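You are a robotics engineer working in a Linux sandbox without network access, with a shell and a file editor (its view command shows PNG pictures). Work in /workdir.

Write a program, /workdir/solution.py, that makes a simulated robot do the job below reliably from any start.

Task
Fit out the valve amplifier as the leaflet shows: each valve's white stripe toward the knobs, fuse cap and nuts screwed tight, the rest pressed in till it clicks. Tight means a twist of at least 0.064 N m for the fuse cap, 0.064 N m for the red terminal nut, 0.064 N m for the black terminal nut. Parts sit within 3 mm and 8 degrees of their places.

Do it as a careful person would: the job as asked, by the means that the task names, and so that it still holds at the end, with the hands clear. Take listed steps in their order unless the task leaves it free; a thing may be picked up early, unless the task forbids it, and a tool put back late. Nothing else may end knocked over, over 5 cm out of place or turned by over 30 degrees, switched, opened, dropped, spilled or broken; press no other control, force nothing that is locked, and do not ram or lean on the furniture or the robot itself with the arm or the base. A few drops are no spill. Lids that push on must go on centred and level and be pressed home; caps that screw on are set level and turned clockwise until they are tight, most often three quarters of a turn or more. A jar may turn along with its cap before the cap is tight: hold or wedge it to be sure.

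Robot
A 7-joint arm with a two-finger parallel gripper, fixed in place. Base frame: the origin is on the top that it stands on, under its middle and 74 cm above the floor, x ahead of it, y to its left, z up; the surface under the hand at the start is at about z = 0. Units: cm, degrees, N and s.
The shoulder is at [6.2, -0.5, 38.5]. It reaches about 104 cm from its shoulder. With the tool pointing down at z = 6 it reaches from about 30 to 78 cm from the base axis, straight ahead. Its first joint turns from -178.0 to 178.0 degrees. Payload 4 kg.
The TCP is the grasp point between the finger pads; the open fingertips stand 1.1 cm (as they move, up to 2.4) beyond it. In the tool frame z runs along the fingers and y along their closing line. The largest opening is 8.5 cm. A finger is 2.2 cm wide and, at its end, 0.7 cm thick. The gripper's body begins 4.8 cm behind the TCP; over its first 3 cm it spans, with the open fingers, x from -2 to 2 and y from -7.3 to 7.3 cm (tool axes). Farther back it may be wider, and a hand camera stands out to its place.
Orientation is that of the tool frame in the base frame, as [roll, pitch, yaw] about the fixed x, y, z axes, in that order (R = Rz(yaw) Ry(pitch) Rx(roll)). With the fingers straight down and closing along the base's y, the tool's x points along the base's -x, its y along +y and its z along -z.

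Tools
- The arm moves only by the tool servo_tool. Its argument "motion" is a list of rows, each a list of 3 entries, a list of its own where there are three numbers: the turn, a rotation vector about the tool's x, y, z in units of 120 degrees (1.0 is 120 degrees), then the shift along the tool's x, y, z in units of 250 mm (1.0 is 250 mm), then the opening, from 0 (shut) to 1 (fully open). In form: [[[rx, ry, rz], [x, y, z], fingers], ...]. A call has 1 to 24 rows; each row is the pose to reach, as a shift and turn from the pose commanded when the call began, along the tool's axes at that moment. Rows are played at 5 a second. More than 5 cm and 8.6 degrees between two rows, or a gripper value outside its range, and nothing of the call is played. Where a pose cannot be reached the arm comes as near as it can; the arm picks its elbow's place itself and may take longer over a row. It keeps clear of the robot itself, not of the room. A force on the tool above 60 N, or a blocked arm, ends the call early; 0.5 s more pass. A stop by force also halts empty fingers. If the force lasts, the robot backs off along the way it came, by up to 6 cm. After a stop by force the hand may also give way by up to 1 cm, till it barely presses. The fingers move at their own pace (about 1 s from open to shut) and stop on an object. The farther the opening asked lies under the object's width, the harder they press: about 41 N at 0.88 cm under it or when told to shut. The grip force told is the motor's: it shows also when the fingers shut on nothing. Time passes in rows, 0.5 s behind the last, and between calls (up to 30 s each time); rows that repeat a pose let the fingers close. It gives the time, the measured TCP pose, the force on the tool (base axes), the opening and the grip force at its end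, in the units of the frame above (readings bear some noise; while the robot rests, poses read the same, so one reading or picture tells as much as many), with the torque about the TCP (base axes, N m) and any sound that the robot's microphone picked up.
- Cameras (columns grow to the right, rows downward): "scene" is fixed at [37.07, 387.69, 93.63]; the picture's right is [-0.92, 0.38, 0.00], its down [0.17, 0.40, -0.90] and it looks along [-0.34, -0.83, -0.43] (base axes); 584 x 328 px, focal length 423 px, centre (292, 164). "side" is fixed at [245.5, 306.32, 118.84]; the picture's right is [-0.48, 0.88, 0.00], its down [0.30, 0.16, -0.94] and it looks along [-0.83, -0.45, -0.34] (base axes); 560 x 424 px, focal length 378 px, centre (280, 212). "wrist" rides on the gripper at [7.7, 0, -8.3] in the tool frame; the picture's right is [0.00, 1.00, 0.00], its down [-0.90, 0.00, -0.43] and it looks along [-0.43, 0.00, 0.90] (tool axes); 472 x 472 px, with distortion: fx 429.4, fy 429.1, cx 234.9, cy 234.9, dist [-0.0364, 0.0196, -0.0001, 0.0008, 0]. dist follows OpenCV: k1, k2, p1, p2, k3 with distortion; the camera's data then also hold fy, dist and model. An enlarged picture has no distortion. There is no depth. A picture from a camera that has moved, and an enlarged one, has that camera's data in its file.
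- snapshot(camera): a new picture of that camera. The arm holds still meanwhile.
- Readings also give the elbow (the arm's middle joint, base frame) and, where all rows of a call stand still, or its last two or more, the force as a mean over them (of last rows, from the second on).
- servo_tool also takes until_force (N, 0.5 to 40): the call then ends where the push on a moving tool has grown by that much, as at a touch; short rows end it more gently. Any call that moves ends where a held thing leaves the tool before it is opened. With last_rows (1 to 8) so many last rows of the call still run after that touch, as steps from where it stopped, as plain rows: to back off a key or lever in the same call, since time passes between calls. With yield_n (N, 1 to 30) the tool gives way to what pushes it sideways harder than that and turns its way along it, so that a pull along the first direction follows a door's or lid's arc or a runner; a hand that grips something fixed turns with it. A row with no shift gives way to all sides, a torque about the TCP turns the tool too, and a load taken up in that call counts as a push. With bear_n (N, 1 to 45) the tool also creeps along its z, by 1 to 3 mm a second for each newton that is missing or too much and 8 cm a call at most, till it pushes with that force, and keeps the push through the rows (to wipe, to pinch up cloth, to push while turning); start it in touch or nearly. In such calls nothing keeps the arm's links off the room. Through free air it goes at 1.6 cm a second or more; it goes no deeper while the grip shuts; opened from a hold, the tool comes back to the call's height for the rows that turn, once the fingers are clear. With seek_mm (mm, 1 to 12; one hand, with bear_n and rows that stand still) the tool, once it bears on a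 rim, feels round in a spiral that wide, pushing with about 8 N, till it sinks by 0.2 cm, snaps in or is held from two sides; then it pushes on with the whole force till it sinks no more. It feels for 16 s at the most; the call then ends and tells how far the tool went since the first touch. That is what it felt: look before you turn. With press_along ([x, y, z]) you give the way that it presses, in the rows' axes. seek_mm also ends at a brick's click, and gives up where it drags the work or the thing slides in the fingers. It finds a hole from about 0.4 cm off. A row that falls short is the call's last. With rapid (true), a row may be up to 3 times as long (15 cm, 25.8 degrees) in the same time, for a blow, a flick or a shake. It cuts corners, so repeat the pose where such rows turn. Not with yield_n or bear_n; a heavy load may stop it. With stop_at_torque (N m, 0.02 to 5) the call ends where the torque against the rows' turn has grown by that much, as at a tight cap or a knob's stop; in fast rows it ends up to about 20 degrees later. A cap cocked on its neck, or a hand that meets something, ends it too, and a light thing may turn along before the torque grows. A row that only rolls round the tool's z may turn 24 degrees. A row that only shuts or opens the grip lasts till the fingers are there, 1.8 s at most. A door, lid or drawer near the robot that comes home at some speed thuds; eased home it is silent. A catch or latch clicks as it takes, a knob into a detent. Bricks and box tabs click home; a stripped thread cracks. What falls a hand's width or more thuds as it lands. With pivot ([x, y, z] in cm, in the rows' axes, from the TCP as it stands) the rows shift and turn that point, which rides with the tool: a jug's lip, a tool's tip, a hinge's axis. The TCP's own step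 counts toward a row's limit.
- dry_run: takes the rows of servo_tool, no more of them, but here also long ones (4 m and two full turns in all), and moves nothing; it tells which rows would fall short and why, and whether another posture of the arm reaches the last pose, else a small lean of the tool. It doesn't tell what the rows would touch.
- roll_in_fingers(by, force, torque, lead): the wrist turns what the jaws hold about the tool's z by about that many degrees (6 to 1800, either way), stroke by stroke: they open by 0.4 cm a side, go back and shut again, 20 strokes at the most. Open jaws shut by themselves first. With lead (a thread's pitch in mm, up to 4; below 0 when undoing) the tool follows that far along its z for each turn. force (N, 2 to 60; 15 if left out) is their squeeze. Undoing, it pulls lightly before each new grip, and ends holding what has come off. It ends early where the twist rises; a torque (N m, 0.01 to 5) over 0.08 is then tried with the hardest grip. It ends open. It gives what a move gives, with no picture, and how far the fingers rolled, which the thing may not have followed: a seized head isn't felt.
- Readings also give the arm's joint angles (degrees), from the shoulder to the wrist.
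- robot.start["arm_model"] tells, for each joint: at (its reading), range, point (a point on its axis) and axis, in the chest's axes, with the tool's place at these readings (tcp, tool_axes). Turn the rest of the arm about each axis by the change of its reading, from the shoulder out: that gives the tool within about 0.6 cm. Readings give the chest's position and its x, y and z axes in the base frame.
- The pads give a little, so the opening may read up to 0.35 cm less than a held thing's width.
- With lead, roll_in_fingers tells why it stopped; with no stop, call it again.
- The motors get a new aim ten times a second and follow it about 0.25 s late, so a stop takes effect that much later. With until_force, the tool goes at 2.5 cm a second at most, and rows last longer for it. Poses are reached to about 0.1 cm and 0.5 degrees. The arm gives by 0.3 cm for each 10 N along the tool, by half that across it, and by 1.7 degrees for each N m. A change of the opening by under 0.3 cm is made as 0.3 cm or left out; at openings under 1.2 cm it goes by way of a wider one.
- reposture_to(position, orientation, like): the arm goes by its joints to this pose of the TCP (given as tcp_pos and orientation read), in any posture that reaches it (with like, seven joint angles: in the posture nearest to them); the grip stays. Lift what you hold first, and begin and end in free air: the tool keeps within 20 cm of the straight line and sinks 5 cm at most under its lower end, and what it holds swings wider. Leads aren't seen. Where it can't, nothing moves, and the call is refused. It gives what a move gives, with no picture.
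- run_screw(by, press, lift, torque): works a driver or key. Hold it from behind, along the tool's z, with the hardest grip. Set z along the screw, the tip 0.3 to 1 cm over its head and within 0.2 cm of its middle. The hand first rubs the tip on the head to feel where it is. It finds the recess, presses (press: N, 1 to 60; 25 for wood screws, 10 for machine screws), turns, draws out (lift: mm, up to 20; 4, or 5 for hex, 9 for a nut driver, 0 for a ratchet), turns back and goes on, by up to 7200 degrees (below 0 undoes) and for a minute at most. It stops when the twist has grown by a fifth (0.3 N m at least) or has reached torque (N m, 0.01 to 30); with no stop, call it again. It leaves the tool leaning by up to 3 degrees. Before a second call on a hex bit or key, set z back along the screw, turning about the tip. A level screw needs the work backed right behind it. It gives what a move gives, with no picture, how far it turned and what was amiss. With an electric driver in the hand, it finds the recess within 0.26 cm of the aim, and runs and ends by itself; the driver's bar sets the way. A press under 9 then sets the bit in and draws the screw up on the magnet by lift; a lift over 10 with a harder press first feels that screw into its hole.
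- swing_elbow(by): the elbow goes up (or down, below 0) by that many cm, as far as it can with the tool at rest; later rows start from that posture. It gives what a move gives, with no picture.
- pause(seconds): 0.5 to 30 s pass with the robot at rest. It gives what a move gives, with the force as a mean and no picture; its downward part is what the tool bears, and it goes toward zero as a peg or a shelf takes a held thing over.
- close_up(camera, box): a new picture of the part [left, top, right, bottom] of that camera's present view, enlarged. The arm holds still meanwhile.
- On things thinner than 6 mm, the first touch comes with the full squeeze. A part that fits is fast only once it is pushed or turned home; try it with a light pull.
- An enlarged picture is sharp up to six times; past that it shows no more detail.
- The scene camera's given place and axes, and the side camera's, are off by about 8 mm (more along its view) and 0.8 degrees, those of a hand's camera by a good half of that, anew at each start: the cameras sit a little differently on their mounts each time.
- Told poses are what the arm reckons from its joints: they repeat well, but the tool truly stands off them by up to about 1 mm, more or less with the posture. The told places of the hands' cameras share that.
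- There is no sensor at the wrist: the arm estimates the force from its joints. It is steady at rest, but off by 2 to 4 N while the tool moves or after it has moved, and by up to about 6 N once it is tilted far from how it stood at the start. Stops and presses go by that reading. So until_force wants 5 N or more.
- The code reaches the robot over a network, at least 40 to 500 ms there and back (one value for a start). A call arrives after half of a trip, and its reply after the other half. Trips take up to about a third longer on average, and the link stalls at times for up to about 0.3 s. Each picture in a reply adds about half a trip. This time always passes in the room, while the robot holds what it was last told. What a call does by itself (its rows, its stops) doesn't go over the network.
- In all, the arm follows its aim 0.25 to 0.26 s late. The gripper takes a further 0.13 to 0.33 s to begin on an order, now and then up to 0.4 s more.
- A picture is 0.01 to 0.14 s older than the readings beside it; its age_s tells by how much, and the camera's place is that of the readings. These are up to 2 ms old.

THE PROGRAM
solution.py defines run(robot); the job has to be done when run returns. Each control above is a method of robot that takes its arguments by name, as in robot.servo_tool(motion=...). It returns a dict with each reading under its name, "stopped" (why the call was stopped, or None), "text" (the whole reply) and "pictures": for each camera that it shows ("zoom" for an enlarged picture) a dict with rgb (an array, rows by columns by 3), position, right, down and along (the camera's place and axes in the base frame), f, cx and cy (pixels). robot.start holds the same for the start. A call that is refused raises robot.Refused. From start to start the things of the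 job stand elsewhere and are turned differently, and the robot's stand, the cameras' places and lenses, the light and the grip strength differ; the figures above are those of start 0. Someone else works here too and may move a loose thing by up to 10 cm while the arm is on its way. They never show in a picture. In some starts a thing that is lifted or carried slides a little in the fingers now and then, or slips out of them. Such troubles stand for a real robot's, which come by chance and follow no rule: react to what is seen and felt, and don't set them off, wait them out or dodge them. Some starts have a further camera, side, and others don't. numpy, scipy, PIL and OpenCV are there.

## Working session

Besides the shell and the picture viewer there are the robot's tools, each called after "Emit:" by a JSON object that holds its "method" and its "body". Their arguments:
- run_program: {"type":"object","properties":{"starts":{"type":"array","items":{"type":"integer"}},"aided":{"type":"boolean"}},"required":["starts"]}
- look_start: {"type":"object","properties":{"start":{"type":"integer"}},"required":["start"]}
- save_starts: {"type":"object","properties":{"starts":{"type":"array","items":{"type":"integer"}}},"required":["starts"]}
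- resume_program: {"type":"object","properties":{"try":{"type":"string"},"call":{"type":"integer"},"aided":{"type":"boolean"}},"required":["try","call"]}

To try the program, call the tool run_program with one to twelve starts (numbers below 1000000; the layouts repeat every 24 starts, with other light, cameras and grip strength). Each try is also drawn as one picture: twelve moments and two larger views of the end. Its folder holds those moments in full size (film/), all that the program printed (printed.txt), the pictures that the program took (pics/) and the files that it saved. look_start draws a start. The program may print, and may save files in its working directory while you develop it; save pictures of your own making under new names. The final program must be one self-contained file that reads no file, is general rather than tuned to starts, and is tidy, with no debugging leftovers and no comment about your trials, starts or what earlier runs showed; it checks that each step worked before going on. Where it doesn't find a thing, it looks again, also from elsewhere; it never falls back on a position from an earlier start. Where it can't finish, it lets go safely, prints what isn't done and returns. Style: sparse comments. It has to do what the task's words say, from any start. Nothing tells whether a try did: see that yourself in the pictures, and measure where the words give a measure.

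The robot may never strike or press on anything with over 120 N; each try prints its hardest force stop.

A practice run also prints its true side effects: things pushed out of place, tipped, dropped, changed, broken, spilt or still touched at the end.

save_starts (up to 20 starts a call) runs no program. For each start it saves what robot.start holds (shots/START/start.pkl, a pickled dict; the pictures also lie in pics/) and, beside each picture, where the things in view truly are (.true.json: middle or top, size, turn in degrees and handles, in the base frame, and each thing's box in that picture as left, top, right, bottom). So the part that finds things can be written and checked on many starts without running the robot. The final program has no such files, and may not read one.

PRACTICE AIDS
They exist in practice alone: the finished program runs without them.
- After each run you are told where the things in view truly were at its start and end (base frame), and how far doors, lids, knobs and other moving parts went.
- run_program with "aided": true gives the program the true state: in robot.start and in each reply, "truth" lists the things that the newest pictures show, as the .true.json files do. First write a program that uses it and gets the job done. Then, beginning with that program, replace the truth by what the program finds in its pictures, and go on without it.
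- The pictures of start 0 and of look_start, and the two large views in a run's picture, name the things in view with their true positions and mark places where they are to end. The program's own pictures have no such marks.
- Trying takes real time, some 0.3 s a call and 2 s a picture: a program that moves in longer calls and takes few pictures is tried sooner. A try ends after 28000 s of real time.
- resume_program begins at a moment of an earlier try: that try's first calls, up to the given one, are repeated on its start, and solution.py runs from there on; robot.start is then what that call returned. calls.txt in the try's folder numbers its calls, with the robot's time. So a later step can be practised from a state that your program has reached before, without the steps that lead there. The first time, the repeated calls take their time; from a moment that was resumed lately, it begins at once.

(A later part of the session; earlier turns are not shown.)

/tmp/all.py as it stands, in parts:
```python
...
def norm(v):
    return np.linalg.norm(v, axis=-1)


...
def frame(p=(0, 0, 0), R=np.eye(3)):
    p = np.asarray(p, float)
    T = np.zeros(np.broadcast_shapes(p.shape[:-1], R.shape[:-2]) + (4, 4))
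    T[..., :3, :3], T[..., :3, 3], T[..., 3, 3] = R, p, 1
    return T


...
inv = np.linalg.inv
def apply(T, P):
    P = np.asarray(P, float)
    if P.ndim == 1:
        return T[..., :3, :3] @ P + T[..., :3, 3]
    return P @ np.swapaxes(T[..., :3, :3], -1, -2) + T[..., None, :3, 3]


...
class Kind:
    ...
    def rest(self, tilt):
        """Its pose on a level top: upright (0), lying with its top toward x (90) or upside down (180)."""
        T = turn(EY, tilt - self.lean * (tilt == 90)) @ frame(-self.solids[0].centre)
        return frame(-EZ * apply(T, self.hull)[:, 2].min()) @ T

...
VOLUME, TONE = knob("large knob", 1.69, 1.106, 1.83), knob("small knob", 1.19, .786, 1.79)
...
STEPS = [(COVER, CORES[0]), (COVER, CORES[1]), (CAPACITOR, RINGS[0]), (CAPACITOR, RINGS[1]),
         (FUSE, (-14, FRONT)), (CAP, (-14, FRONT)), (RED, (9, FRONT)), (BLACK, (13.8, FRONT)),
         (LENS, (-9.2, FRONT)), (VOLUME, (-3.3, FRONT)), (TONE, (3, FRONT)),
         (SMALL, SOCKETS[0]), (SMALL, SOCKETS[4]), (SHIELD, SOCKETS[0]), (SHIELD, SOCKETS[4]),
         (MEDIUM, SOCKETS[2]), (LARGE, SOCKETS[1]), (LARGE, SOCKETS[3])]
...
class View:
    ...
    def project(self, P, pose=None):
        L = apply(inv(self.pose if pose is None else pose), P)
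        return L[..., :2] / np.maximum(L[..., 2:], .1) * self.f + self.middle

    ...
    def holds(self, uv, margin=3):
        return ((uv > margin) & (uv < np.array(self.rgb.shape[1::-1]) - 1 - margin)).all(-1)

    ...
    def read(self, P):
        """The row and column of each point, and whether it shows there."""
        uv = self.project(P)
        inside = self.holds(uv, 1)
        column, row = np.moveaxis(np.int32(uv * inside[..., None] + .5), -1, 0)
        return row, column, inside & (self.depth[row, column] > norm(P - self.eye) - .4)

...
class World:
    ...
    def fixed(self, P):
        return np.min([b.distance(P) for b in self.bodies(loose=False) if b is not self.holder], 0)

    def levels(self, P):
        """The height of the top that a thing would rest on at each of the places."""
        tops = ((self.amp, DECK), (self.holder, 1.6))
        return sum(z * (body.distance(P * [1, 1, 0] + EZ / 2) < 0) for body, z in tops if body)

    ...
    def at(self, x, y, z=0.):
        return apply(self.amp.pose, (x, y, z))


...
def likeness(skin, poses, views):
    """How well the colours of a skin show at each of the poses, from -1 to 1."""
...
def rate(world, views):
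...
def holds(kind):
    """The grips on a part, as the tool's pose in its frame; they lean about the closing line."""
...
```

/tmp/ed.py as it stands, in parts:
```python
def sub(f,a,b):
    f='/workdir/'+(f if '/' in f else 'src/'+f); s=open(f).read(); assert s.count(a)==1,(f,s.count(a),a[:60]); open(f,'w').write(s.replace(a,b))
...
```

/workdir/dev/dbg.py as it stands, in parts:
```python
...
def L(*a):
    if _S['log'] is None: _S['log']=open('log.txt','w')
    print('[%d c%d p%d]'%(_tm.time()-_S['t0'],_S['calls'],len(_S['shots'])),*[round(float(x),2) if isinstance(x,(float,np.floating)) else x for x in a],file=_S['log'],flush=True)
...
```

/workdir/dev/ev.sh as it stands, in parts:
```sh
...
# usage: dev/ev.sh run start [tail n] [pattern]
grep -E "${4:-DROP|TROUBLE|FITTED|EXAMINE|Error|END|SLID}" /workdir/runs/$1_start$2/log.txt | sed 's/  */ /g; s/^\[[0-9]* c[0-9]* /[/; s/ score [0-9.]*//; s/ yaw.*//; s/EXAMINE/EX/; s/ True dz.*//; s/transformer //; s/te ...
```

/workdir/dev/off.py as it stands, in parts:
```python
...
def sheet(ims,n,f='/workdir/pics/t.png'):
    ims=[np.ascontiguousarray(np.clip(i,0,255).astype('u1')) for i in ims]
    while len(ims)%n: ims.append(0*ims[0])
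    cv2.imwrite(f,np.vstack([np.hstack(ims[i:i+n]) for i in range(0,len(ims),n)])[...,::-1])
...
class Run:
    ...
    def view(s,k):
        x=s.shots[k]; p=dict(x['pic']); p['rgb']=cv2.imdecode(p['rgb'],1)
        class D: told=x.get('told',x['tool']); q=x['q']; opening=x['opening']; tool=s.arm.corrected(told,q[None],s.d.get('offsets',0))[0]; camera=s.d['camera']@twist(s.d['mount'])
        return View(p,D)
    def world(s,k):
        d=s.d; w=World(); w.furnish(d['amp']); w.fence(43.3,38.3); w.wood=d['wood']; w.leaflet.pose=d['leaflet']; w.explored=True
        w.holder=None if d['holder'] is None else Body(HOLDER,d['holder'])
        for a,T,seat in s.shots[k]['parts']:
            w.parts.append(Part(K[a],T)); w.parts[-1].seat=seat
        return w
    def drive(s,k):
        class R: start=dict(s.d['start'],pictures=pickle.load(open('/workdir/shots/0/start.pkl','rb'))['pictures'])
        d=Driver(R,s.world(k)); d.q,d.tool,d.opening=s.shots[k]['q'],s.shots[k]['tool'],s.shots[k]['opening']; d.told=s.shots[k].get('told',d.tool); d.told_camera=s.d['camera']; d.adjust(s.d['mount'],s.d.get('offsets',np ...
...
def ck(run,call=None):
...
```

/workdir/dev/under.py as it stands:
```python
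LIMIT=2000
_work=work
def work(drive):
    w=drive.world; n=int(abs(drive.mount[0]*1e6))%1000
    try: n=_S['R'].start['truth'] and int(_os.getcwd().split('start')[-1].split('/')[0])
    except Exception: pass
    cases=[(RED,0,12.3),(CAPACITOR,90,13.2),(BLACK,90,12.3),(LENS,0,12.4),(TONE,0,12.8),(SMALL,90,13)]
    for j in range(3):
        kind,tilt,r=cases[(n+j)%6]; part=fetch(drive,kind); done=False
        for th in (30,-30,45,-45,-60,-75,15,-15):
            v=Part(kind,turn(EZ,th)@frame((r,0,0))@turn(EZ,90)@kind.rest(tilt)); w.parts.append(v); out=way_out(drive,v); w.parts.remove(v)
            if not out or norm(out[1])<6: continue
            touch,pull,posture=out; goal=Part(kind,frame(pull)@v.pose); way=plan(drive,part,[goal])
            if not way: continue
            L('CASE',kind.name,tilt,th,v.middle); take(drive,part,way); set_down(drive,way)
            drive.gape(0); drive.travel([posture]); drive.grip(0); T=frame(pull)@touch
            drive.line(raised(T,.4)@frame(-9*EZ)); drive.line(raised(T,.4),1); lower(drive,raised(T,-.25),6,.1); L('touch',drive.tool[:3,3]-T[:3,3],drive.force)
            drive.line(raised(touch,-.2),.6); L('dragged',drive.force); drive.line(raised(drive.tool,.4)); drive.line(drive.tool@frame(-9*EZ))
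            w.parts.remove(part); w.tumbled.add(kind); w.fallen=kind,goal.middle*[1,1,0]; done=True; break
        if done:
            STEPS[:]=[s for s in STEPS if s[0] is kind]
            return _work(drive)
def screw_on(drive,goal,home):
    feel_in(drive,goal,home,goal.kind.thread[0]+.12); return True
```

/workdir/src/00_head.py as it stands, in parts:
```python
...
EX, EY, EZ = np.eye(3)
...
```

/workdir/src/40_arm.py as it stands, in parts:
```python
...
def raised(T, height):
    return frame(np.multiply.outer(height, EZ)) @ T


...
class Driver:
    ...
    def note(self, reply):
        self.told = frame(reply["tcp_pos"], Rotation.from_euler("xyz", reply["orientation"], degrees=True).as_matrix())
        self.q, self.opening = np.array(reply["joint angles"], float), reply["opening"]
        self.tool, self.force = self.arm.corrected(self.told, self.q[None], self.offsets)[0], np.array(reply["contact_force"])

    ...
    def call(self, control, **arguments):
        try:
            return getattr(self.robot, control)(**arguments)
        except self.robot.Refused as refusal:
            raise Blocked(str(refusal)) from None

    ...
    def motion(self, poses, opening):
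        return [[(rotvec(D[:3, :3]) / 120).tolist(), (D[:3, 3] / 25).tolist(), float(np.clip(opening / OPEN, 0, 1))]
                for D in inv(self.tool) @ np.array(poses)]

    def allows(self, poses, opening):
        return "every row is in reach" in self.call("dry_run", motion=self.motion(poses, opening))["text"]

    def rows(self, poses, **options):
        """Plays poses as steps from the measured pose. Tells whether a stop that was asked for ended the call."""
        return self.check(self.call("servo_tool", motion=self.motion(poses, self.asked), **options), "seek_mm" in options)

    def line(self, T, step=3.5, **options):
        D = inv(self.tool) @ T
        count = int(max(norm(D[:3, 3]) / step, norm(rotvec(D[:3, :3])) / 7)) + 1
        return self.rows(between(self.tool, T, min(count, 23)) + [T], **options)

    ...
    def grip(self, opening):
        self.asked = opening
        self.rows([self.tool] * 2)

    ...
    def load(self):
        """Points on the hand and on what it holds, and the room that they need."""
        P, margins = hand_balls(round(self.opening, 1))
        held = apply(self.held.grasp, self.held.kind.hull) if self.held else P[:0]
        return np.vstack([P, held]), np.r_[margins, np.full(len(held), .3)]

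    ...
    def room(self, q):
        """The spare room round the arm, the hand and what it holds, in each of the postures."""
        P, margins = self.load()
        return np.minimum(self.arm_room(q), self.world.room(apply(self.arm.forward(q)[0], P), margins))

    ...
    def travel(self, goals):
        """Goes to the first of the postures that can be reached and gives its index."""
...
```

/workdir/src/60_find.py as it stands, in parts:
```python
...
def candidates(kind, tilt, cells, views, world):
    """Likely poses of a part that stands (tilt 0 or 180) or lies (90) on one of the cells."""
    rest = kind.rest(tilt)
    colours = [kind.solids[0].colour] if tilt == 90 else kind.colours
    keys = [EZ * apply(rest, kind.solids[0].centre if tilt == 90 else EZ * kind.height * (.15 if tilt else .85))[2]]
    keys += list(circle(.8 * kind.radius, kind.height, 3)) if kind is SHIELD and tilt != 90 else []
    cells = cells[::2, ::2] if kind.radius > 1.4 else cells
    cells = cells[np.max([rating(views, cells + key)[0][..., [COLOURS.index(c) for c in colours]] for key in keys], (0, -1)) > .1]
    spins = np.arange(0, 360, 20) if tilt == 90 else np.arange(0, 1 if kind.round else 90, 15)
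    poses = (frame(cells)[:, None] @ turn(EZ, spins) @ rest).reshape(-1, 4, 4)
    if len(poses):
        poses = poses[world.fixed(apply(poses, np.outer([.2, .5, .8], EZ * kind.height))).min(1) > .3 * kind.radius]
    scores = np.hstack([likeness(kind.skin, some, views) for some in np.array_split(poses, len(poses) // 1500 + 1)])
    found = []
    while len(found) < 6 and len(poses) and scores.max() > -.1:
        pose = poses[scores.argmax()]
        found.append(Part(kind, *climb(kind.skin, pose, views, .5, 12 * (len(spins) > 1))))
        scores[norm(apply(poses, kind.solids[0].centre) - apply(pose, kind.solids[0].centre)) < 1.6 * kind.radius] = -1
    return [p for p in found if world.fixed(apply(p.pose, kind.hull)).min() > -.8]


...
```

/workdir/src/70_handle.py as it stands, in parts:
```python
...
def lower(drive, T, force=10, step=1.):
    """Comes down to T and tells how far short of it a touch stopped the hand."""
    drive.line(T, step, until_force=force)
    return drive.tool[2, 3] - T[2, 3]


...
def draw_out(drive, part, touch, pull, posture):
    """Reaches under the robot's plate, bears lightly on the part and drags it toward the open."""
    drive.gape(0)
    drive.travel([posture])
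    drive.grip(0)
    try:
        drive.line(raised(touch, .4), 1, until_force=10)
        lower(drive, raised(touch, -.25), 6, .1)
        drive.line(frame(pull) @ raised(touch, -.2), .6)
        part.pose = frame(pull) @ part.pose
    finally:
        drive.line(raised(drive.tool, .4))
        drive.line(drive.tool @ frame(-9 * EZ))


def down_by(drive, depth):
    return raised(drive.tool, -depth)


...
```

Emit:
{"method": "run_program", "body": {"starts": [144,145,146,147,148,149], "aided": true}}

```text
start 144: the program ran to its end; ended at 236 s after 74 calls; force stops 0; side effects: none; picture: runs/041_start144/film.png
truly, at the start (base frame, cm): transformer cover middle [25.6, -44.2, 2.9], turned -113.0 degrees; small valve middle [62.5, 18.8, 1.4], turned -2.0 degrees; valve shield middle [19.7, 8.4, 2.1], turned 17.0 degrees; valve shield middle [35.9, 18.4, 2.1], turned 38.0 degrees; medium valve middle [49.9, -6.9, 1.8], turned -84.0 degrees; large valve middle [65.5, 12.7, 5.9], turned 139.0 degrees; large valve middle [51.8, 19.7, 2.0], turned -84.0 degrees; orange knob middle [55.4, 27.1, 0.8], turned -135.0 degrees; black knob middle [57.6, 37.1, 0.8], turned -135.0 degrees; black knob middle [59.5, 31.2, 0.8], turned -135.0 degrees; switch tip middle [59.7, 22.9, 0.9], turned -135.0 degrees; orange knob middle [63.6, 35.3, 0.8], turned -135.0 degrees; cap nut middle [63.8, 27.0, 0.8], turned -135.0 degrees; cap nut middle [67.9, 31.1, 0.8], turned -135.0 degrees; thumb wheel middle [64.7, 18.0, 0.4], turned -135.0 degrees; valve holder middle [54.5, 7.8, 0.8], turned -135.0 degrees
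truly, at the end (base frame, cm): fuse middle [47.1, 5.5, 1.6], turned -135.0 degrees; transformer cover middle [25.6, -44.2, 2.9], turned -113.0 degrees; transformer cover middle [15.4, -35.3, 2.9], turned -49.0 degrees; capacitor middle [6.2, -17.4, 1.8], turned -60.0 degrees; capacitor middle [13.9, -25.9, 1.8], turned -114.0 degrees; fuse cap middle [2.8, -24.9, 1.2], turned -178.0 degrees; black terminal nut middle [18.5, -53.9, 0.9], turned -139.0 degrees; small knob middle [27.4, -29.0, 0.9], turned 25.0 degrees; valve shield middle [19.7, 8.4, 2.1], turned 17.0 degrees; valve shield middle [35.9, 18.4, 2.1], turned 38.0 degrees; medium valve middle [49.9, -6.9, 1.8], turned -84.0 degrees; large valve middle [65.5, 12.7, 5.9], turned 139.0 degrees; large valve middle [51.8, 19.7, 2.0], turned -84.0 degrees; amplifier chassis middle [28.3, -8.5, 5.3], turned -135.0 degrees
Not done: transformer cover, transformer cover, capacitor, capacitor, fuse, fuse cap, red terminal nut, black terminal nut, lamp lens, large knob, small knob, small valve, small valve, valve shield, valve shield, medium valve, large valve, large valve

start 145: the program ran to its end; ended at 1023 s after 378 calls; force stops 0; side effects: none; picture: runs/041_start145/film.png
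truly, at the start (base frame, cm): fuse middle [34.4, 42.2, 1.6], turned -90.0 degrees; transformer cover middle [43.2, -19.8, 2.9], turned -57.0 degrees; lamp lens middle [24.5, 39.5, 0.8], turned -165.0 degrees; small valve middle [16.4, 62.4, 1.4], turned -170.0 degrees; small valve middle [35.9, 60.5, 1.4], turned 78.0 degrees; valve shield middle [55.3, 50.8, 2.1], turned -116.0 degrees; valve shield middle [1.6, 29.9, 2.1], turned 121.0 degrees; medium valve middle [26.9, 57.0, 2.0], turned -87.0 degrees; large valve middle [21.1, 48.4, 2.0], turned -132.0 degrees; large valve middle [29.5, 48.1, 2.0], turned -1.0 degrees; orange knob middle [25.0, 63.4, 0.8], turned -90.0 degrees; switch tip middle [31.0, 63.4, 0.9], turned -90.0 degrees
truly, at the end (base frame, cm): fuse middle [34.4, 42.2, 1.6], turned -90.0 degrees; transformer cover middle [43.2, -19.8, 2.9], turned -57.0 degrees; capacitor middle [37.2, 23.0, 8.7], turned -158.0 degrees; capacitor middle [37.2, 15.0, 8.7], turned -2.0 degrees; red terminal nut middle [23.3, -8.9, 0.9], turned 118.0 degrees; lamp lens middle [24.5, 39.5, 0.8], turned -165.0 degrees; small knob middle [15.1, 4.1, 0.9], turned 168.0 degrees; valve shield middle [55.3, 50.8, 2.1], turned -116.0 degrees; valve shield middle [1.6, 29.9, 2.1], turned 121.0 degrees; medium valve middle [26.9, 57.0, 2.0], turned -87.0 degrees; large valve middle [21.1, 48.4, 2.0], turned -132.0 degrees; large valve middle [29.5, 48.1, 2.0], turned -1.0 degrees; amplifier chassis middle [31.0, 19.0, 5.3], turned -90.0 degrees; leaflet middle [58.4, 19.0, 13.3], turned -90.0 degrees

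start 146: the program ran to its end; ended at 1341 s after 420 calls; force stops 0; side effects: none; picture: runs/041_start146/film.png
truly, at the start (base frame, cm): fuse middle [50.6, 2.0, 1.6], turned -135.0 degrees; fuse cap middle [42.3, -20.1, 1.2], turned 110.0 degrees; small knob middle [48.7, -14.5, 0.9], turned 30.0 degrees; valve shield middle [72.0, -9.1, 2.1], turned -82.0 degrees; valve shield middle [31.2, 16.2, 2.1], turned -145.0 degrees; medium valve middle [50.3, 15.9, 1.8], turned 106.0 degrees; large valve middle [70.8, 6.8, 2.1], turned -162.0 degrees; large valve middle [55.7, -3.1, 6.3], turned -135.0 degrees; leaflet middle [51.2, -31.4, 13.3], turned -135.0 degrees; amplifier chassis middle [31.8, -12.0, 5.3], turned -135.0 degrees; valve holder middle [58.0, 4.2, 0.8], turned -135.0 degrees
truly, at the end (base frame, cm): fuse middle [50.6, 2.0, 1.6], turned -135.0 degrees; fuse cap middle [42.3, -20.1, 1.2], turned 110.0 degrees; black terminal nut middle [9.4, -24.7, 0.9], turned -175.0 degrees; lamp lens middle [33.5, -0.7, 6.7], turned -145.0 degrees; small knob middle [48.7, -14.5, 0.9], turned 30.0 degrees; small valve middle [19.8, 6.7, 1.4], turned 30.0 degrees; valve shield middle [72.0, -9.1, 2.1], turned -82.0 degrees; valve shield middle [31.2, 16.2, 2.1], turned -145.0 degrees; medium valve middle [50.3, 15.9, 1.8], turned 106.0 degrees; large valve middle [70.8, 6.8, 2.1], turned -162.0 degrees; large valve middle [55.7, -3.1, 6.3], turned -135.0 degrees; amplifier chassis middle [31.8, -12.0, 5.3], turned -135.0 degrees; leaflet middle [51.2, -31.4, 13.3], turned -135.0 degrees

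start 147: the program ran to its end; ended at 681 s after 225 calls; force stops 0; side effects: none; picture: runs/041_start147/film.png
truly, at the start (base frame, cm): fuse middle [47.1, 5.5, 1.6], turned -135.0 degrees; small valve middle [59.1, -1.9, 1.4], turned 178.0 degrees; small valve middle [44.1, -13.2, 1.4], turned -31.0 degrees; valve shield middle [21.6, 14.5, 2.1], turned 44.0 degrees; valve shield middle [42.1, 20.9, 2.1], turned -162.0 degrees; medium valve middle [53.1, 19.6, 1.8], turned -75.0 degrees; large valve middle [70.5, -5.8, 2.0], turned -163.0 degrees; large valve middle [36.4, 29.8, 2.0], turned 98.0 degrees; valve holder middle [54.4, 7.8, 0.8], turned -135.0 degrees; leaflet middle [47.6, -27.8, 13.3], turned -135.0 degrees; amplifier chassis middle [28.3, -8.5, 5.3], turned -135.0 degrees; thumb wheel middle [68.9, 13.8, 0.4], turned -135.0 degrees; thumb wheel middle [64.7, 18.0, 0.4], turned -135.0 degrees; tailpiece middle [70.9, 19.9, 0.6], turned -135.0 degrees
truly, at the end (base frame, cm): fuse middle [47.1, 5.5, 1.6], turned -135.0 degrees; transformer cover middle [18.4, -33.7, 2.9], turned 142.0 degrees; capacitor middle [-2.0, -25.6, 1.8], turned -76.0 degrees; capacitor middle [10.3, -26.0, 1.8], turned -144.0 degrees; black terminal nut middle [27.9, -28.6, 0.9], turned 33.0 degrees; lamp lens middle [30.0, 2.8, 6.7], turned 150.0 degrees; small valve middle [44.2, -13.1, 1.4], turned -27.0 degrees; valve shield middle [21.6, 14.5, 2.1], turned 44.0 degrees; valve shield middle [42.1, 20.9, 2.1], turned -162.0 degrees; medium valve middle [53.1, 19.6, 1.8], turned -75.0 degrees; large valve middle [70.5, -5.8, 2.0], turned -163.0 degrees; large valve middle [36.4, 29.8, 2.0], turned 98.0 degrees; amplifier chassis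 middle [28.3, -8.5, 5.3], turned -135.0 degrees; leaflet middle [47.6, -27.8, 13.3], turned -135.0 degrees

start 148: the program ran to its end; ended at 1333 s after 417 calls; force stops 0; side effects: none; picture: runs/041_start148/film.png
truly, at the start (base frame, cm): fuse middle [34.4, 37.2, 1.6], turned -90.0 degrees; lamp lens middle [48.9, 51.6, 0.8], turned 109.0 degrees; small valve middle [53.0, 40.4, 1.4], turned 28.0 degrees; valve shield middle [24.7, 38.4, 2.1], turned -180.0 degrees; valve shield middle [16.2, 14.5, 2.1], turned -86.0 degrees; medium valve middle [8.6, 38.4, 1.8], turned 2.0 degrees; large valve middle [29.3, 50.0, 2.0], turned -177.0 degrees; large valve middle [52.3, 59.2, 2.0], turned -119.0 degrees; valve holder middle [38.0, 44.0, 0.8], turned -90.0 degrees; thumb wheel middle [38.0, 58.5, 0.4], turned -90.0 degrees; thumb wheel middle [44.0, 58.5, 0.4], turned -90.0 degrees; switch tip middle [31.0, 58.4, 0.9], turned -90.0 degrees; amplifier chassis middle [31.0, 14.0, 5.3], turned -90.0 degrees; leaflet middle [58.4, 14.0, 13.3], turned -90.0 degrees
truly, at the end (base frame, cm): fuse middle [34.4, 37.2, 1.6], turned -90.0 degrees; transformer cover middle [41.5, -10.2, 2.9], turned -31.0 degrees; fuse cap middle [30.0, -12.9, 1.2], turned 154.0 degrees; red terminal nut middle [25.2, -6.6, 0.9], turned 57.0 degrees; black terminal nut middle [44.4, 0.6, 0.9], turned -60.0 degrees; large knob middle [19.7, -16.8, 0.9], turned -25.0 degrees; small knob middle [27.2, 9.4, 6.5], turned 64.0 degrees; valve shield middle [24.7, 38.4, 2.1], turned -180.0 degrees; valve shield middle [16.2, 14.5, 2.1], turned -86.0 degrees; medium valve middle [8.6, 38.4, 1.8], turned 2.0 degrees; large valve middle [29.3, 50.0, 2.0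], turned -177.0 degrees; large valve middle [52.3, 59.2, 2.0], turned -119.0 degrees; amplifier chassis middle [31.0, 14.0, 5.3], turned -90.0 degrees; leaflet middle [58.4, 14.0, 13.3], turned -90.0 degrees
Stopped: no small knob is in sight.
Not done: small knob

start 149: the program ran to its end; ended at 771 s after 369 calls; force stops 0; side effects: none; picture: runs/041_start149/film.png
truly, at the start (base frame, cm): fuse middle [34.4, 37.2, 1.6], turned -90.0 degrees; lamp lens middle [48.8, 38.1, 0.8], turned -103.0 degrees; small valve middle [57.2, 42.1, 1.4], turned -133.0 degrees; small valve middle [45.9, 56.1, 1.4], turned -104.0 degrees; valve shield middle [11.4, 27.5, 2.1], turned -157.0 degrees; valve shield middle [25.3, 40.6, 2.1], turned 173.0 degrees; medium valve middle [4.6, 53.7, 1.8], turned 8.0 degrees; large valve middle [46.6, 44.6, 2.0], turned 5.0 degrees; large valve middle [41.6, 37.2, 6.3], turned -90.0 degrees; orange knob middle [25.0, 58.4, 0.8], turned -90.0 degrees; valve holder middle [38.0, 44.0, 0.8], turned -90.0 degrees; switch tip middle [31.0, 58.4, 0.9], turned -90.0 degrees; black knob middle [25.0, 64.2, 0.8], turned -90.0 degrees; black knob middle [19.5, 67.0, 0.8], turned -90.0 degrees; cap nut middle [31.0, 64.2, 0.8], turned -90.0 degrees; thumb wheel middle [38.0, 58.5, 0.4], turned -90.0 degrees
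truly, at the end (base frame, cm): fuse middle [34.4, 37.2, 1.6], turned -90.0 degrees; transformer cover middle [22.2, -18.7, 2.9], turned -5.0 degrees; capacitor middle [39.8, -9.8, 1.8], turned -17.0 degrees; capacitor middle [44.9, -1.8, 1.8], turned 38.0 degrees; fuse cap middle [38.1, -20.8, 1.2], turned 57.0 degrees; red terminal nut middle [28.9, -9.3, 0.9], turned -154.0 degrees; black terminal nut middle [40.0, -25.2, 0.9], turned 64.0 degrees; large knob middle [31.3, -21.7, 0.9], turned 25.0 degrees; small valve middle [30.6, 0.8, 10.1], turned -90.0 degrees; small valve middle [30.6, 27.2, 10.1], turned -90.0 degrees; valve shield middle [11.4, 27.5, 2.1], turned -157.0 degrees; valve shield middle [25.3, 40.6, 2.1], turned 173.0 degrees; medium valve middle [4.6, 53.7, 1.8], turned 8.0 degrees; large valve middle [46.6, 44.6, 2.1], turned 5.0 degrees; large valve middle [41.6, 37.2, 6.3], turned -90.0 degrees; amplifier chassis middle [31.0, 14.0, 5.3], turned -90.0 degrees
```

```bash
cd /workdir; for s in 144 145 146 147 148 149; do echo "== $s"; grep -E "CASE|touch|dragged|way_out|SURVEY|TROUBLE|FITTED|EXAMINE|Error" runs/041_start$s/log.txt | grep -v "servo_tool" | sed 's/  */ /g; s/^\[[0-9]* c[0-9]* /[/; s/ yaw.*//; s/EXAMINE/EX/; s/terminal //' | cut -c1-110 | tail -n 16 | head -16; done
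```

```text
== 144
[p30] way_out (38, array([4.9, 4.9, 0. ]))
[p30] way_out None
[p30] way_out None
[p30] way_out None
[p30] way_out (56, array([-6.5, -2.7, 0. ]))
[p30] way_out (38, array([ 2.8, -2.8, 0. ]))
[p30] way_out (38, array([4.9, 4.9, 0. ]))
[p32] EX black nut [ 18.56 -54.05 0.85] score 1.06 err [ 0.06 -0.06 -0.02] tilt 0.0 0
[p32] way_out None
[p32] way_out None
[p32] way_out None
[p32] way_out None
[p32] way_out None
[p32] way_out None
[p32] way_out None
[p32] way_out None
== 145
[p54] EX capacitor [11.98 -5.84 1.76] score 1.0 err [ 0.07 -0.06 0.07] tilt 90.0 90
[p54] way_out (38, array([6.5, 2.7, 0. ]))
[p56] EX capacitor [18.43 -3.28 1.77] NONE
[p59] EX capacitor [11.96 -5.81 1.76] score 1.0 err [-0.18 0.01 -0.31] tilt 87.9 90
[p59] way_out (38, array([7., 0., 0.]))
[p61] EX capacitor [18.72 -5.79 1.39] NONE
[p64] EX capacitor [11.92 -5.72 1.76] score 1.01 err [-0.18 0.02 -0.26] tilt 88.0 90
[p64] way_out (38, array([7., 0., 0.]))
[p66] EX capacitor [18.72 -5.78 1.44] NONE
[p69] EX capacitor [12.82 -5.99 1.76] score 1.05 err [-0.03 -0.04 -0.07] tilt 90.0 90
[p69] way_out (44, array([6.5, 2.7, 0. ]))
[p71] EX capacitor [19.33 -3.36 1.73] score 1.16 err [ 0. -0.11 -0.05] tilt 90.0 90
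[p76] FITTED capacitor True dz 0.0 err [0.03 0. 0.03] tilt 0.0 0
[p78] EX capacitor [ 41.31 -10.76 1.76] score 0.84 err [ 0. -0.11 -0.02] tilt 90.0 90
[p83] EX capacitor [ 5.14 59.1 3.03] score 0.97 err [ 0.06 -0.01 -0.07] tilt 0.0 0
[p88] FITTED capacitor True dz 0.0 err [0.02 0. 0.03] tilt 0.0 0
== 146
[p84] way_out (44, array([ 6.5, -2.7, 0. ]))
[p86] EX lamp lens [18.44 2.55 0.77] NONE
[p89] EX lamp lens [12.02 5.25 0.75] score 0.92 err [ 0.02 0.03 -0. ] tilt 0.0 0
[p89] way_out (44, array([ 6.5, -2.7, 0. ]))
[p91] EX lamp lens [18.48 2.55 0.8 ] NONE
[p94] EX lamp lens [12.08 5.25 0.75] score 0.93 err [ 0.04 0.02 -0.02] tilt 0.0 0
[p94] way_out (44, array([ 6.5, -2.7, 0. ]))
[p96] EX lamp lens [18.51 2.54 0.78] NONE
[p99] EX lamp lens [12.08 5.25 0.75] score 0.9 err [ 0.04 0.02 -0.02] tilt 0.0 0
[p99] way_out (44, array([ 6.5, -2.7, 0. ]))
[p101] EX lamp lens [18.5 2.54 0.78] NONE
[p104] EX lamp lens [12.9 4.81 0.75] score 0.91 err [0.05 0.02 0. ] tilt 0.0 0
[p104] way_out (44, array([ 6.5, -2.7, 0. ]))
[p106] EX lamp lens [19.32 2.14 0.8 ] NONE
[p109] EX lamp lens [13.34 4.68 0.75] score 0.89 err [-0.03 0.01 -0. ] tilt 0.0 0
[p115] FITTED lamp lens True dz 0.0 err [ 0.04 -0.01 0.13] tilt 0.0 0
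== 147
[p28] way_out (62, array([-2.8, -2.8, 0. ]))
[p28] way_out (50, array([6.5, 2.7, 0. ]))
[p28] CASE lamp lens 0 15 [11.98 3.21 0.75]
[p31] touch [ 0. -0.04 -0.21] [-1.9 -0.4 1. ]
[p31] dragged [-0.9 -0.8 2.2]
[p34] EX lamp lens [12.48 3.26 0.75] score 0.87 err [ 0.05 0.03 -0.02] tilt 0.0 0
[p34] way_out (44, array([6.5, 2.7, 0. ]))
[p36] EX lamp lens [18.92 6.01 0.78] NONE
[p39] EX lamp lens [12.6 3.39 0.75] score 0.98 err [-0.04 0.02 -0.03] tilt 0.0 0
[p39] way_out (38, array([6.5, 2.7, 0. ]))
[p41] EX lamp lens [19.12 6.1 0.77] NONE
[p44] EX lamp lens [12.92 3.51 0.75] score 0.98 err [-0.06 -0.06 -0.01] tilt 0.0 0
[p44] way_out (38, array([6.5, 2.7, 0. ]))
[p46] EX lamp lens [19.41 6.22 0.79] NONE
[p49] EX lamp lens [13.04 3.64 0.75] score 0.98 err [ 0.03 -0.02 -0. ] tilt 0.0 0
[p54] FITTED lamp lens True dz 0.0 err [0.01 0.02 0.11] tilt 0.0 0
== 148
[p28] EX small knob [34.46 -7.67 0.9 ] score 0.91 err [-0.05 0. -0. ] tilt 0.0 0
[p28] way_out None
[p28] way_out (50, array([7., 0., 0.]))
[p28] CASE small knob 0 -30 [11.09 -6.4 0.9 ]
[p31] touch [ 0. -0.04 -0.09] [0.3 2.3 1.4]
[p31] dragged [3.9 1.1 7.3]
[p50] SURVEY
[p52] EX small knob [12.31 -6.11 0.9 ] score 0.91 err [-0.02 0.03 0.03] tilt 0.0 0
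[p56] TROUBLE the small knob slipped out
[p75] SURVEY
[p77] EX small knob [ 19.54 -16.88 0.92] score 1.08 err [0.01 0.06 0.03] tilt 0.0 0
[p95] SURVEY
[p123] SURVEY
== 149
[p28] EX small valve [45.82 56.14 1.45] score 0.9 err [-0.03 0.08 0.03] tilt 91.3 91
[p28] way_out None
[p28] way_out (44, array([ 6.5, -2.7, 0. ]))
[p28] CASE small valve 90 -30 [12.16 -4.94 1.45]
[p31] touch [ 0. -0.02 -0.24] [ 1.1 -1.1 1.7]
[p31] dragged [ 3.5 -0.7 0.5]
[p34] EX small valve [18.88 -7.88 1.45] score 0.99 err [0.06 0.11 0.01] tilt 91.2 92
[p41] EX small valve [10.93 66.09 4.22] score 1.07 err [-0.03 -0.04 0.04] tilt 0.0 0
[p46] FITTED small valve True dz 0.0 err [-0.04 0.06 0.03] tilt 0.0 0
[p48] EX small valve [57.3 42.2 1.45] score 0.95 err [-0.01 0.12 -0. ] tilt 91.2 91
[p59] EX small valve [57.02 48.11 4.26] score 0.98 err [-0.03 0.07 0.03] tilt 0.0 0
[p67] EX small valve [16.83 52.03 4.19] score 1.01 err [-0. 0.06 0. ] tilt 0.0 0
[p72] FITTED small valve True dz 0.0 err [0.01 0.06 0.03] tilt 0.0 0
```

```bash
cd /workdir; export OMP_NUM_THREADS=1; cat > /tmp/t.py <<'E'
exec(open('/workdir/dev/off.py').read())
R=Run('041_start148'); c=ck('041_start148')
print([(t['centre'],t['tilt']) for t in R.shots[56]['truth'] if t['name']=='small knob'], c.world.tumbled and [k.name for k in c.world.tumbled], c.world.fallen)
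P=np.array([27.2,9.4,6.5])
ks=[k for k in range(56,95) if R.view(k).holds(R.view(k).project(P),20)]; print(ks)
w=R.world(57); V=[R.view(k) for k in range(57,75)]; rate(w,V)
for tilt in (0,180):
    T=frame((27.2,9.4,5.6))@TONE.rest(tilt); print(tilt,likeness(TONE.skin,T[None],V),[likeness(TONE.skin,T[None],[v]).round(2)[0] for v in V if v.holds(v.project(P))], w.fixed(apply(T,np.outer([.2,.5,.8],EZ*1.79))), w.levels(P[None]))
ims=[]
for k in ks[:6]:
    v=R.view(k); x,y=np.int32(v.project(P)); im=np.pad(v.rgb,((50,50),(50,50),(0,0)))[y:y+100,x:x+100]; ims.append(cv2.resize(im,(260,260),interpolation=cv2.INTER_CUBIC))
sheet(ims,6)
E
python3 /tmp/t.py
```

```text
[([27.2, 9.4, 6.5], 0)] ['small knob'] None
[56, 57, 61, 72, 77, 81, 82, 92]
0 [0.83] [np.float64(0.69), np.float64(0.72), np.float64(0.69), np.float64(0.0)] [0.33 0.86 1.4 ] [5.6]
180 [0.05] [np.float64(-0.02), np.float64(-0.01), np.float64(0.18), np.float64(0.0)] [1.4  0.86 0.33] [5.6]
```

View /workdir/pics/t.png

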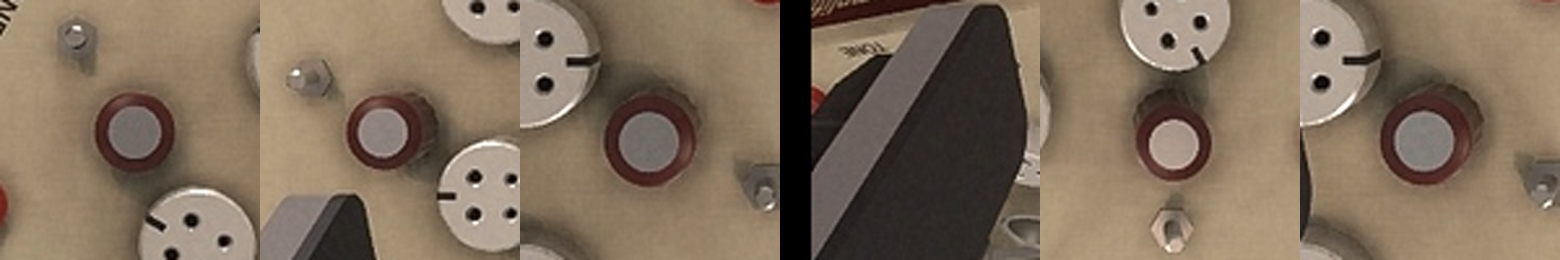

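```bash
cd /workdir; export OMP_NUM_THREADS=1; python3 - <<'E'
exec(open('/workdir/dev/ed.py').read())
sub('60_find.py','''        poses = poses[world.fixed(apply(poses, np.outer([.2, .5, .8], EZ * kind.height))).min(1) > .3 * kind.radius]
''','''        core = apply(poses, np.outer([.2, .5, .8], EZ * kind.height))
        poses = poses[world.fixed(core).min(1) > min(.3 * kind.radius, .12 * kind.height)]
''')
sub('70_handle.py','''        lower(drive, raised(touch, -.25), 6, .1)
        drive.line(frame(pull) @ raised(touch, -.2), .6)
''','''        lower(drive, raised(touch, -.8), 6, .1)
        drive.line(down_by(drive, .15))
        drive.line(frame(pull) @ drive.tool, .6)
''')
sub('70_handle.py','''        drive.line(raised(drive.tool, .4))
        drive.line(drive.tool @ frame(-9 * EZ))''','''        drive.line(down_by(drive, drive.tool[2, 3] - touch[2, 3] - .4))
        drive.line(drive.tool @ frame(-9 * EZ))''')
s=open('dev/under.py').read()
s=s.replace("lower(drive,raised(T,-.25),6,.1);","lower(drive,raised(T,-.8),6,.1); drive.line(down_by(drive,.15));").replace("drive.line(raised(touch,-.2),.6)","drive.line(frame(-pull)@drive.tool,.6)").replace("drive.line(raised(drive.tool,.4))","drive.line(raised(touch,.4))").replace("(30,-30,45,-45,-60,-75,15,-15)","(45,-45,30,-30,-60,-75)")
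s=s.replace("            STEPS[:]=[s for s in STEPS if s[0] is kind]\n            return _work(drive)\n","""            STEPS[:]=[s for s in STEPS if s[0] is kind][:1]
            _work(drive); break
    globals()['carry']=_dcarry; STEPS[:]=_ALL; _work(drive)
_ALL=[STEPS[k] for k in _rg.permutation([2,5,6,7,8,9,10,11])]
_dropped={}; _carry=carry
def _dcarry(drive,way,height):
    k=drive.held.kind
    if not _dropped.get(k) and way.goal.seat:
        _dropped[k]=1
        drive.line(raised(drive.tool,way.taking.rise)); drive.travel(way.leaving.postures)
        a=(drive.world.at(*_rg.uniform([-16,-8],[16,8]))-drive.tool[:3,3])*[1,1,0]; a*=min(1,7/norm(a)); P=[frame(a*j/3)@drive.tool for j in (1,2,3)]
        if drive.world.room(apply(np.array(P),drive.load()[0]),drive.load()[1]).min()>.5 and drive.allows(P,drive.asked):
            drive.rows(P); L('DROP',k.name,apply(inv(drive.world.amp.pose),drive.tool[:3,3]))
            r=drive.call('servo_tool',motion=drive.motion([drive.tool]*3,drive.held.width+.8)); drive.note(r); drive.grip(drive.asked)
    return _carry(drive,way,height)
""").replace("LIMIT=2000","LIMIT=2600; _rg=np.random.default_rng(int(_tm.time()*1000)%100000)")
open('dev/under.py','w').write(s)
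E
dev/build.sh dev/dbg.py dev/under.py
```

```text
(no output)
```

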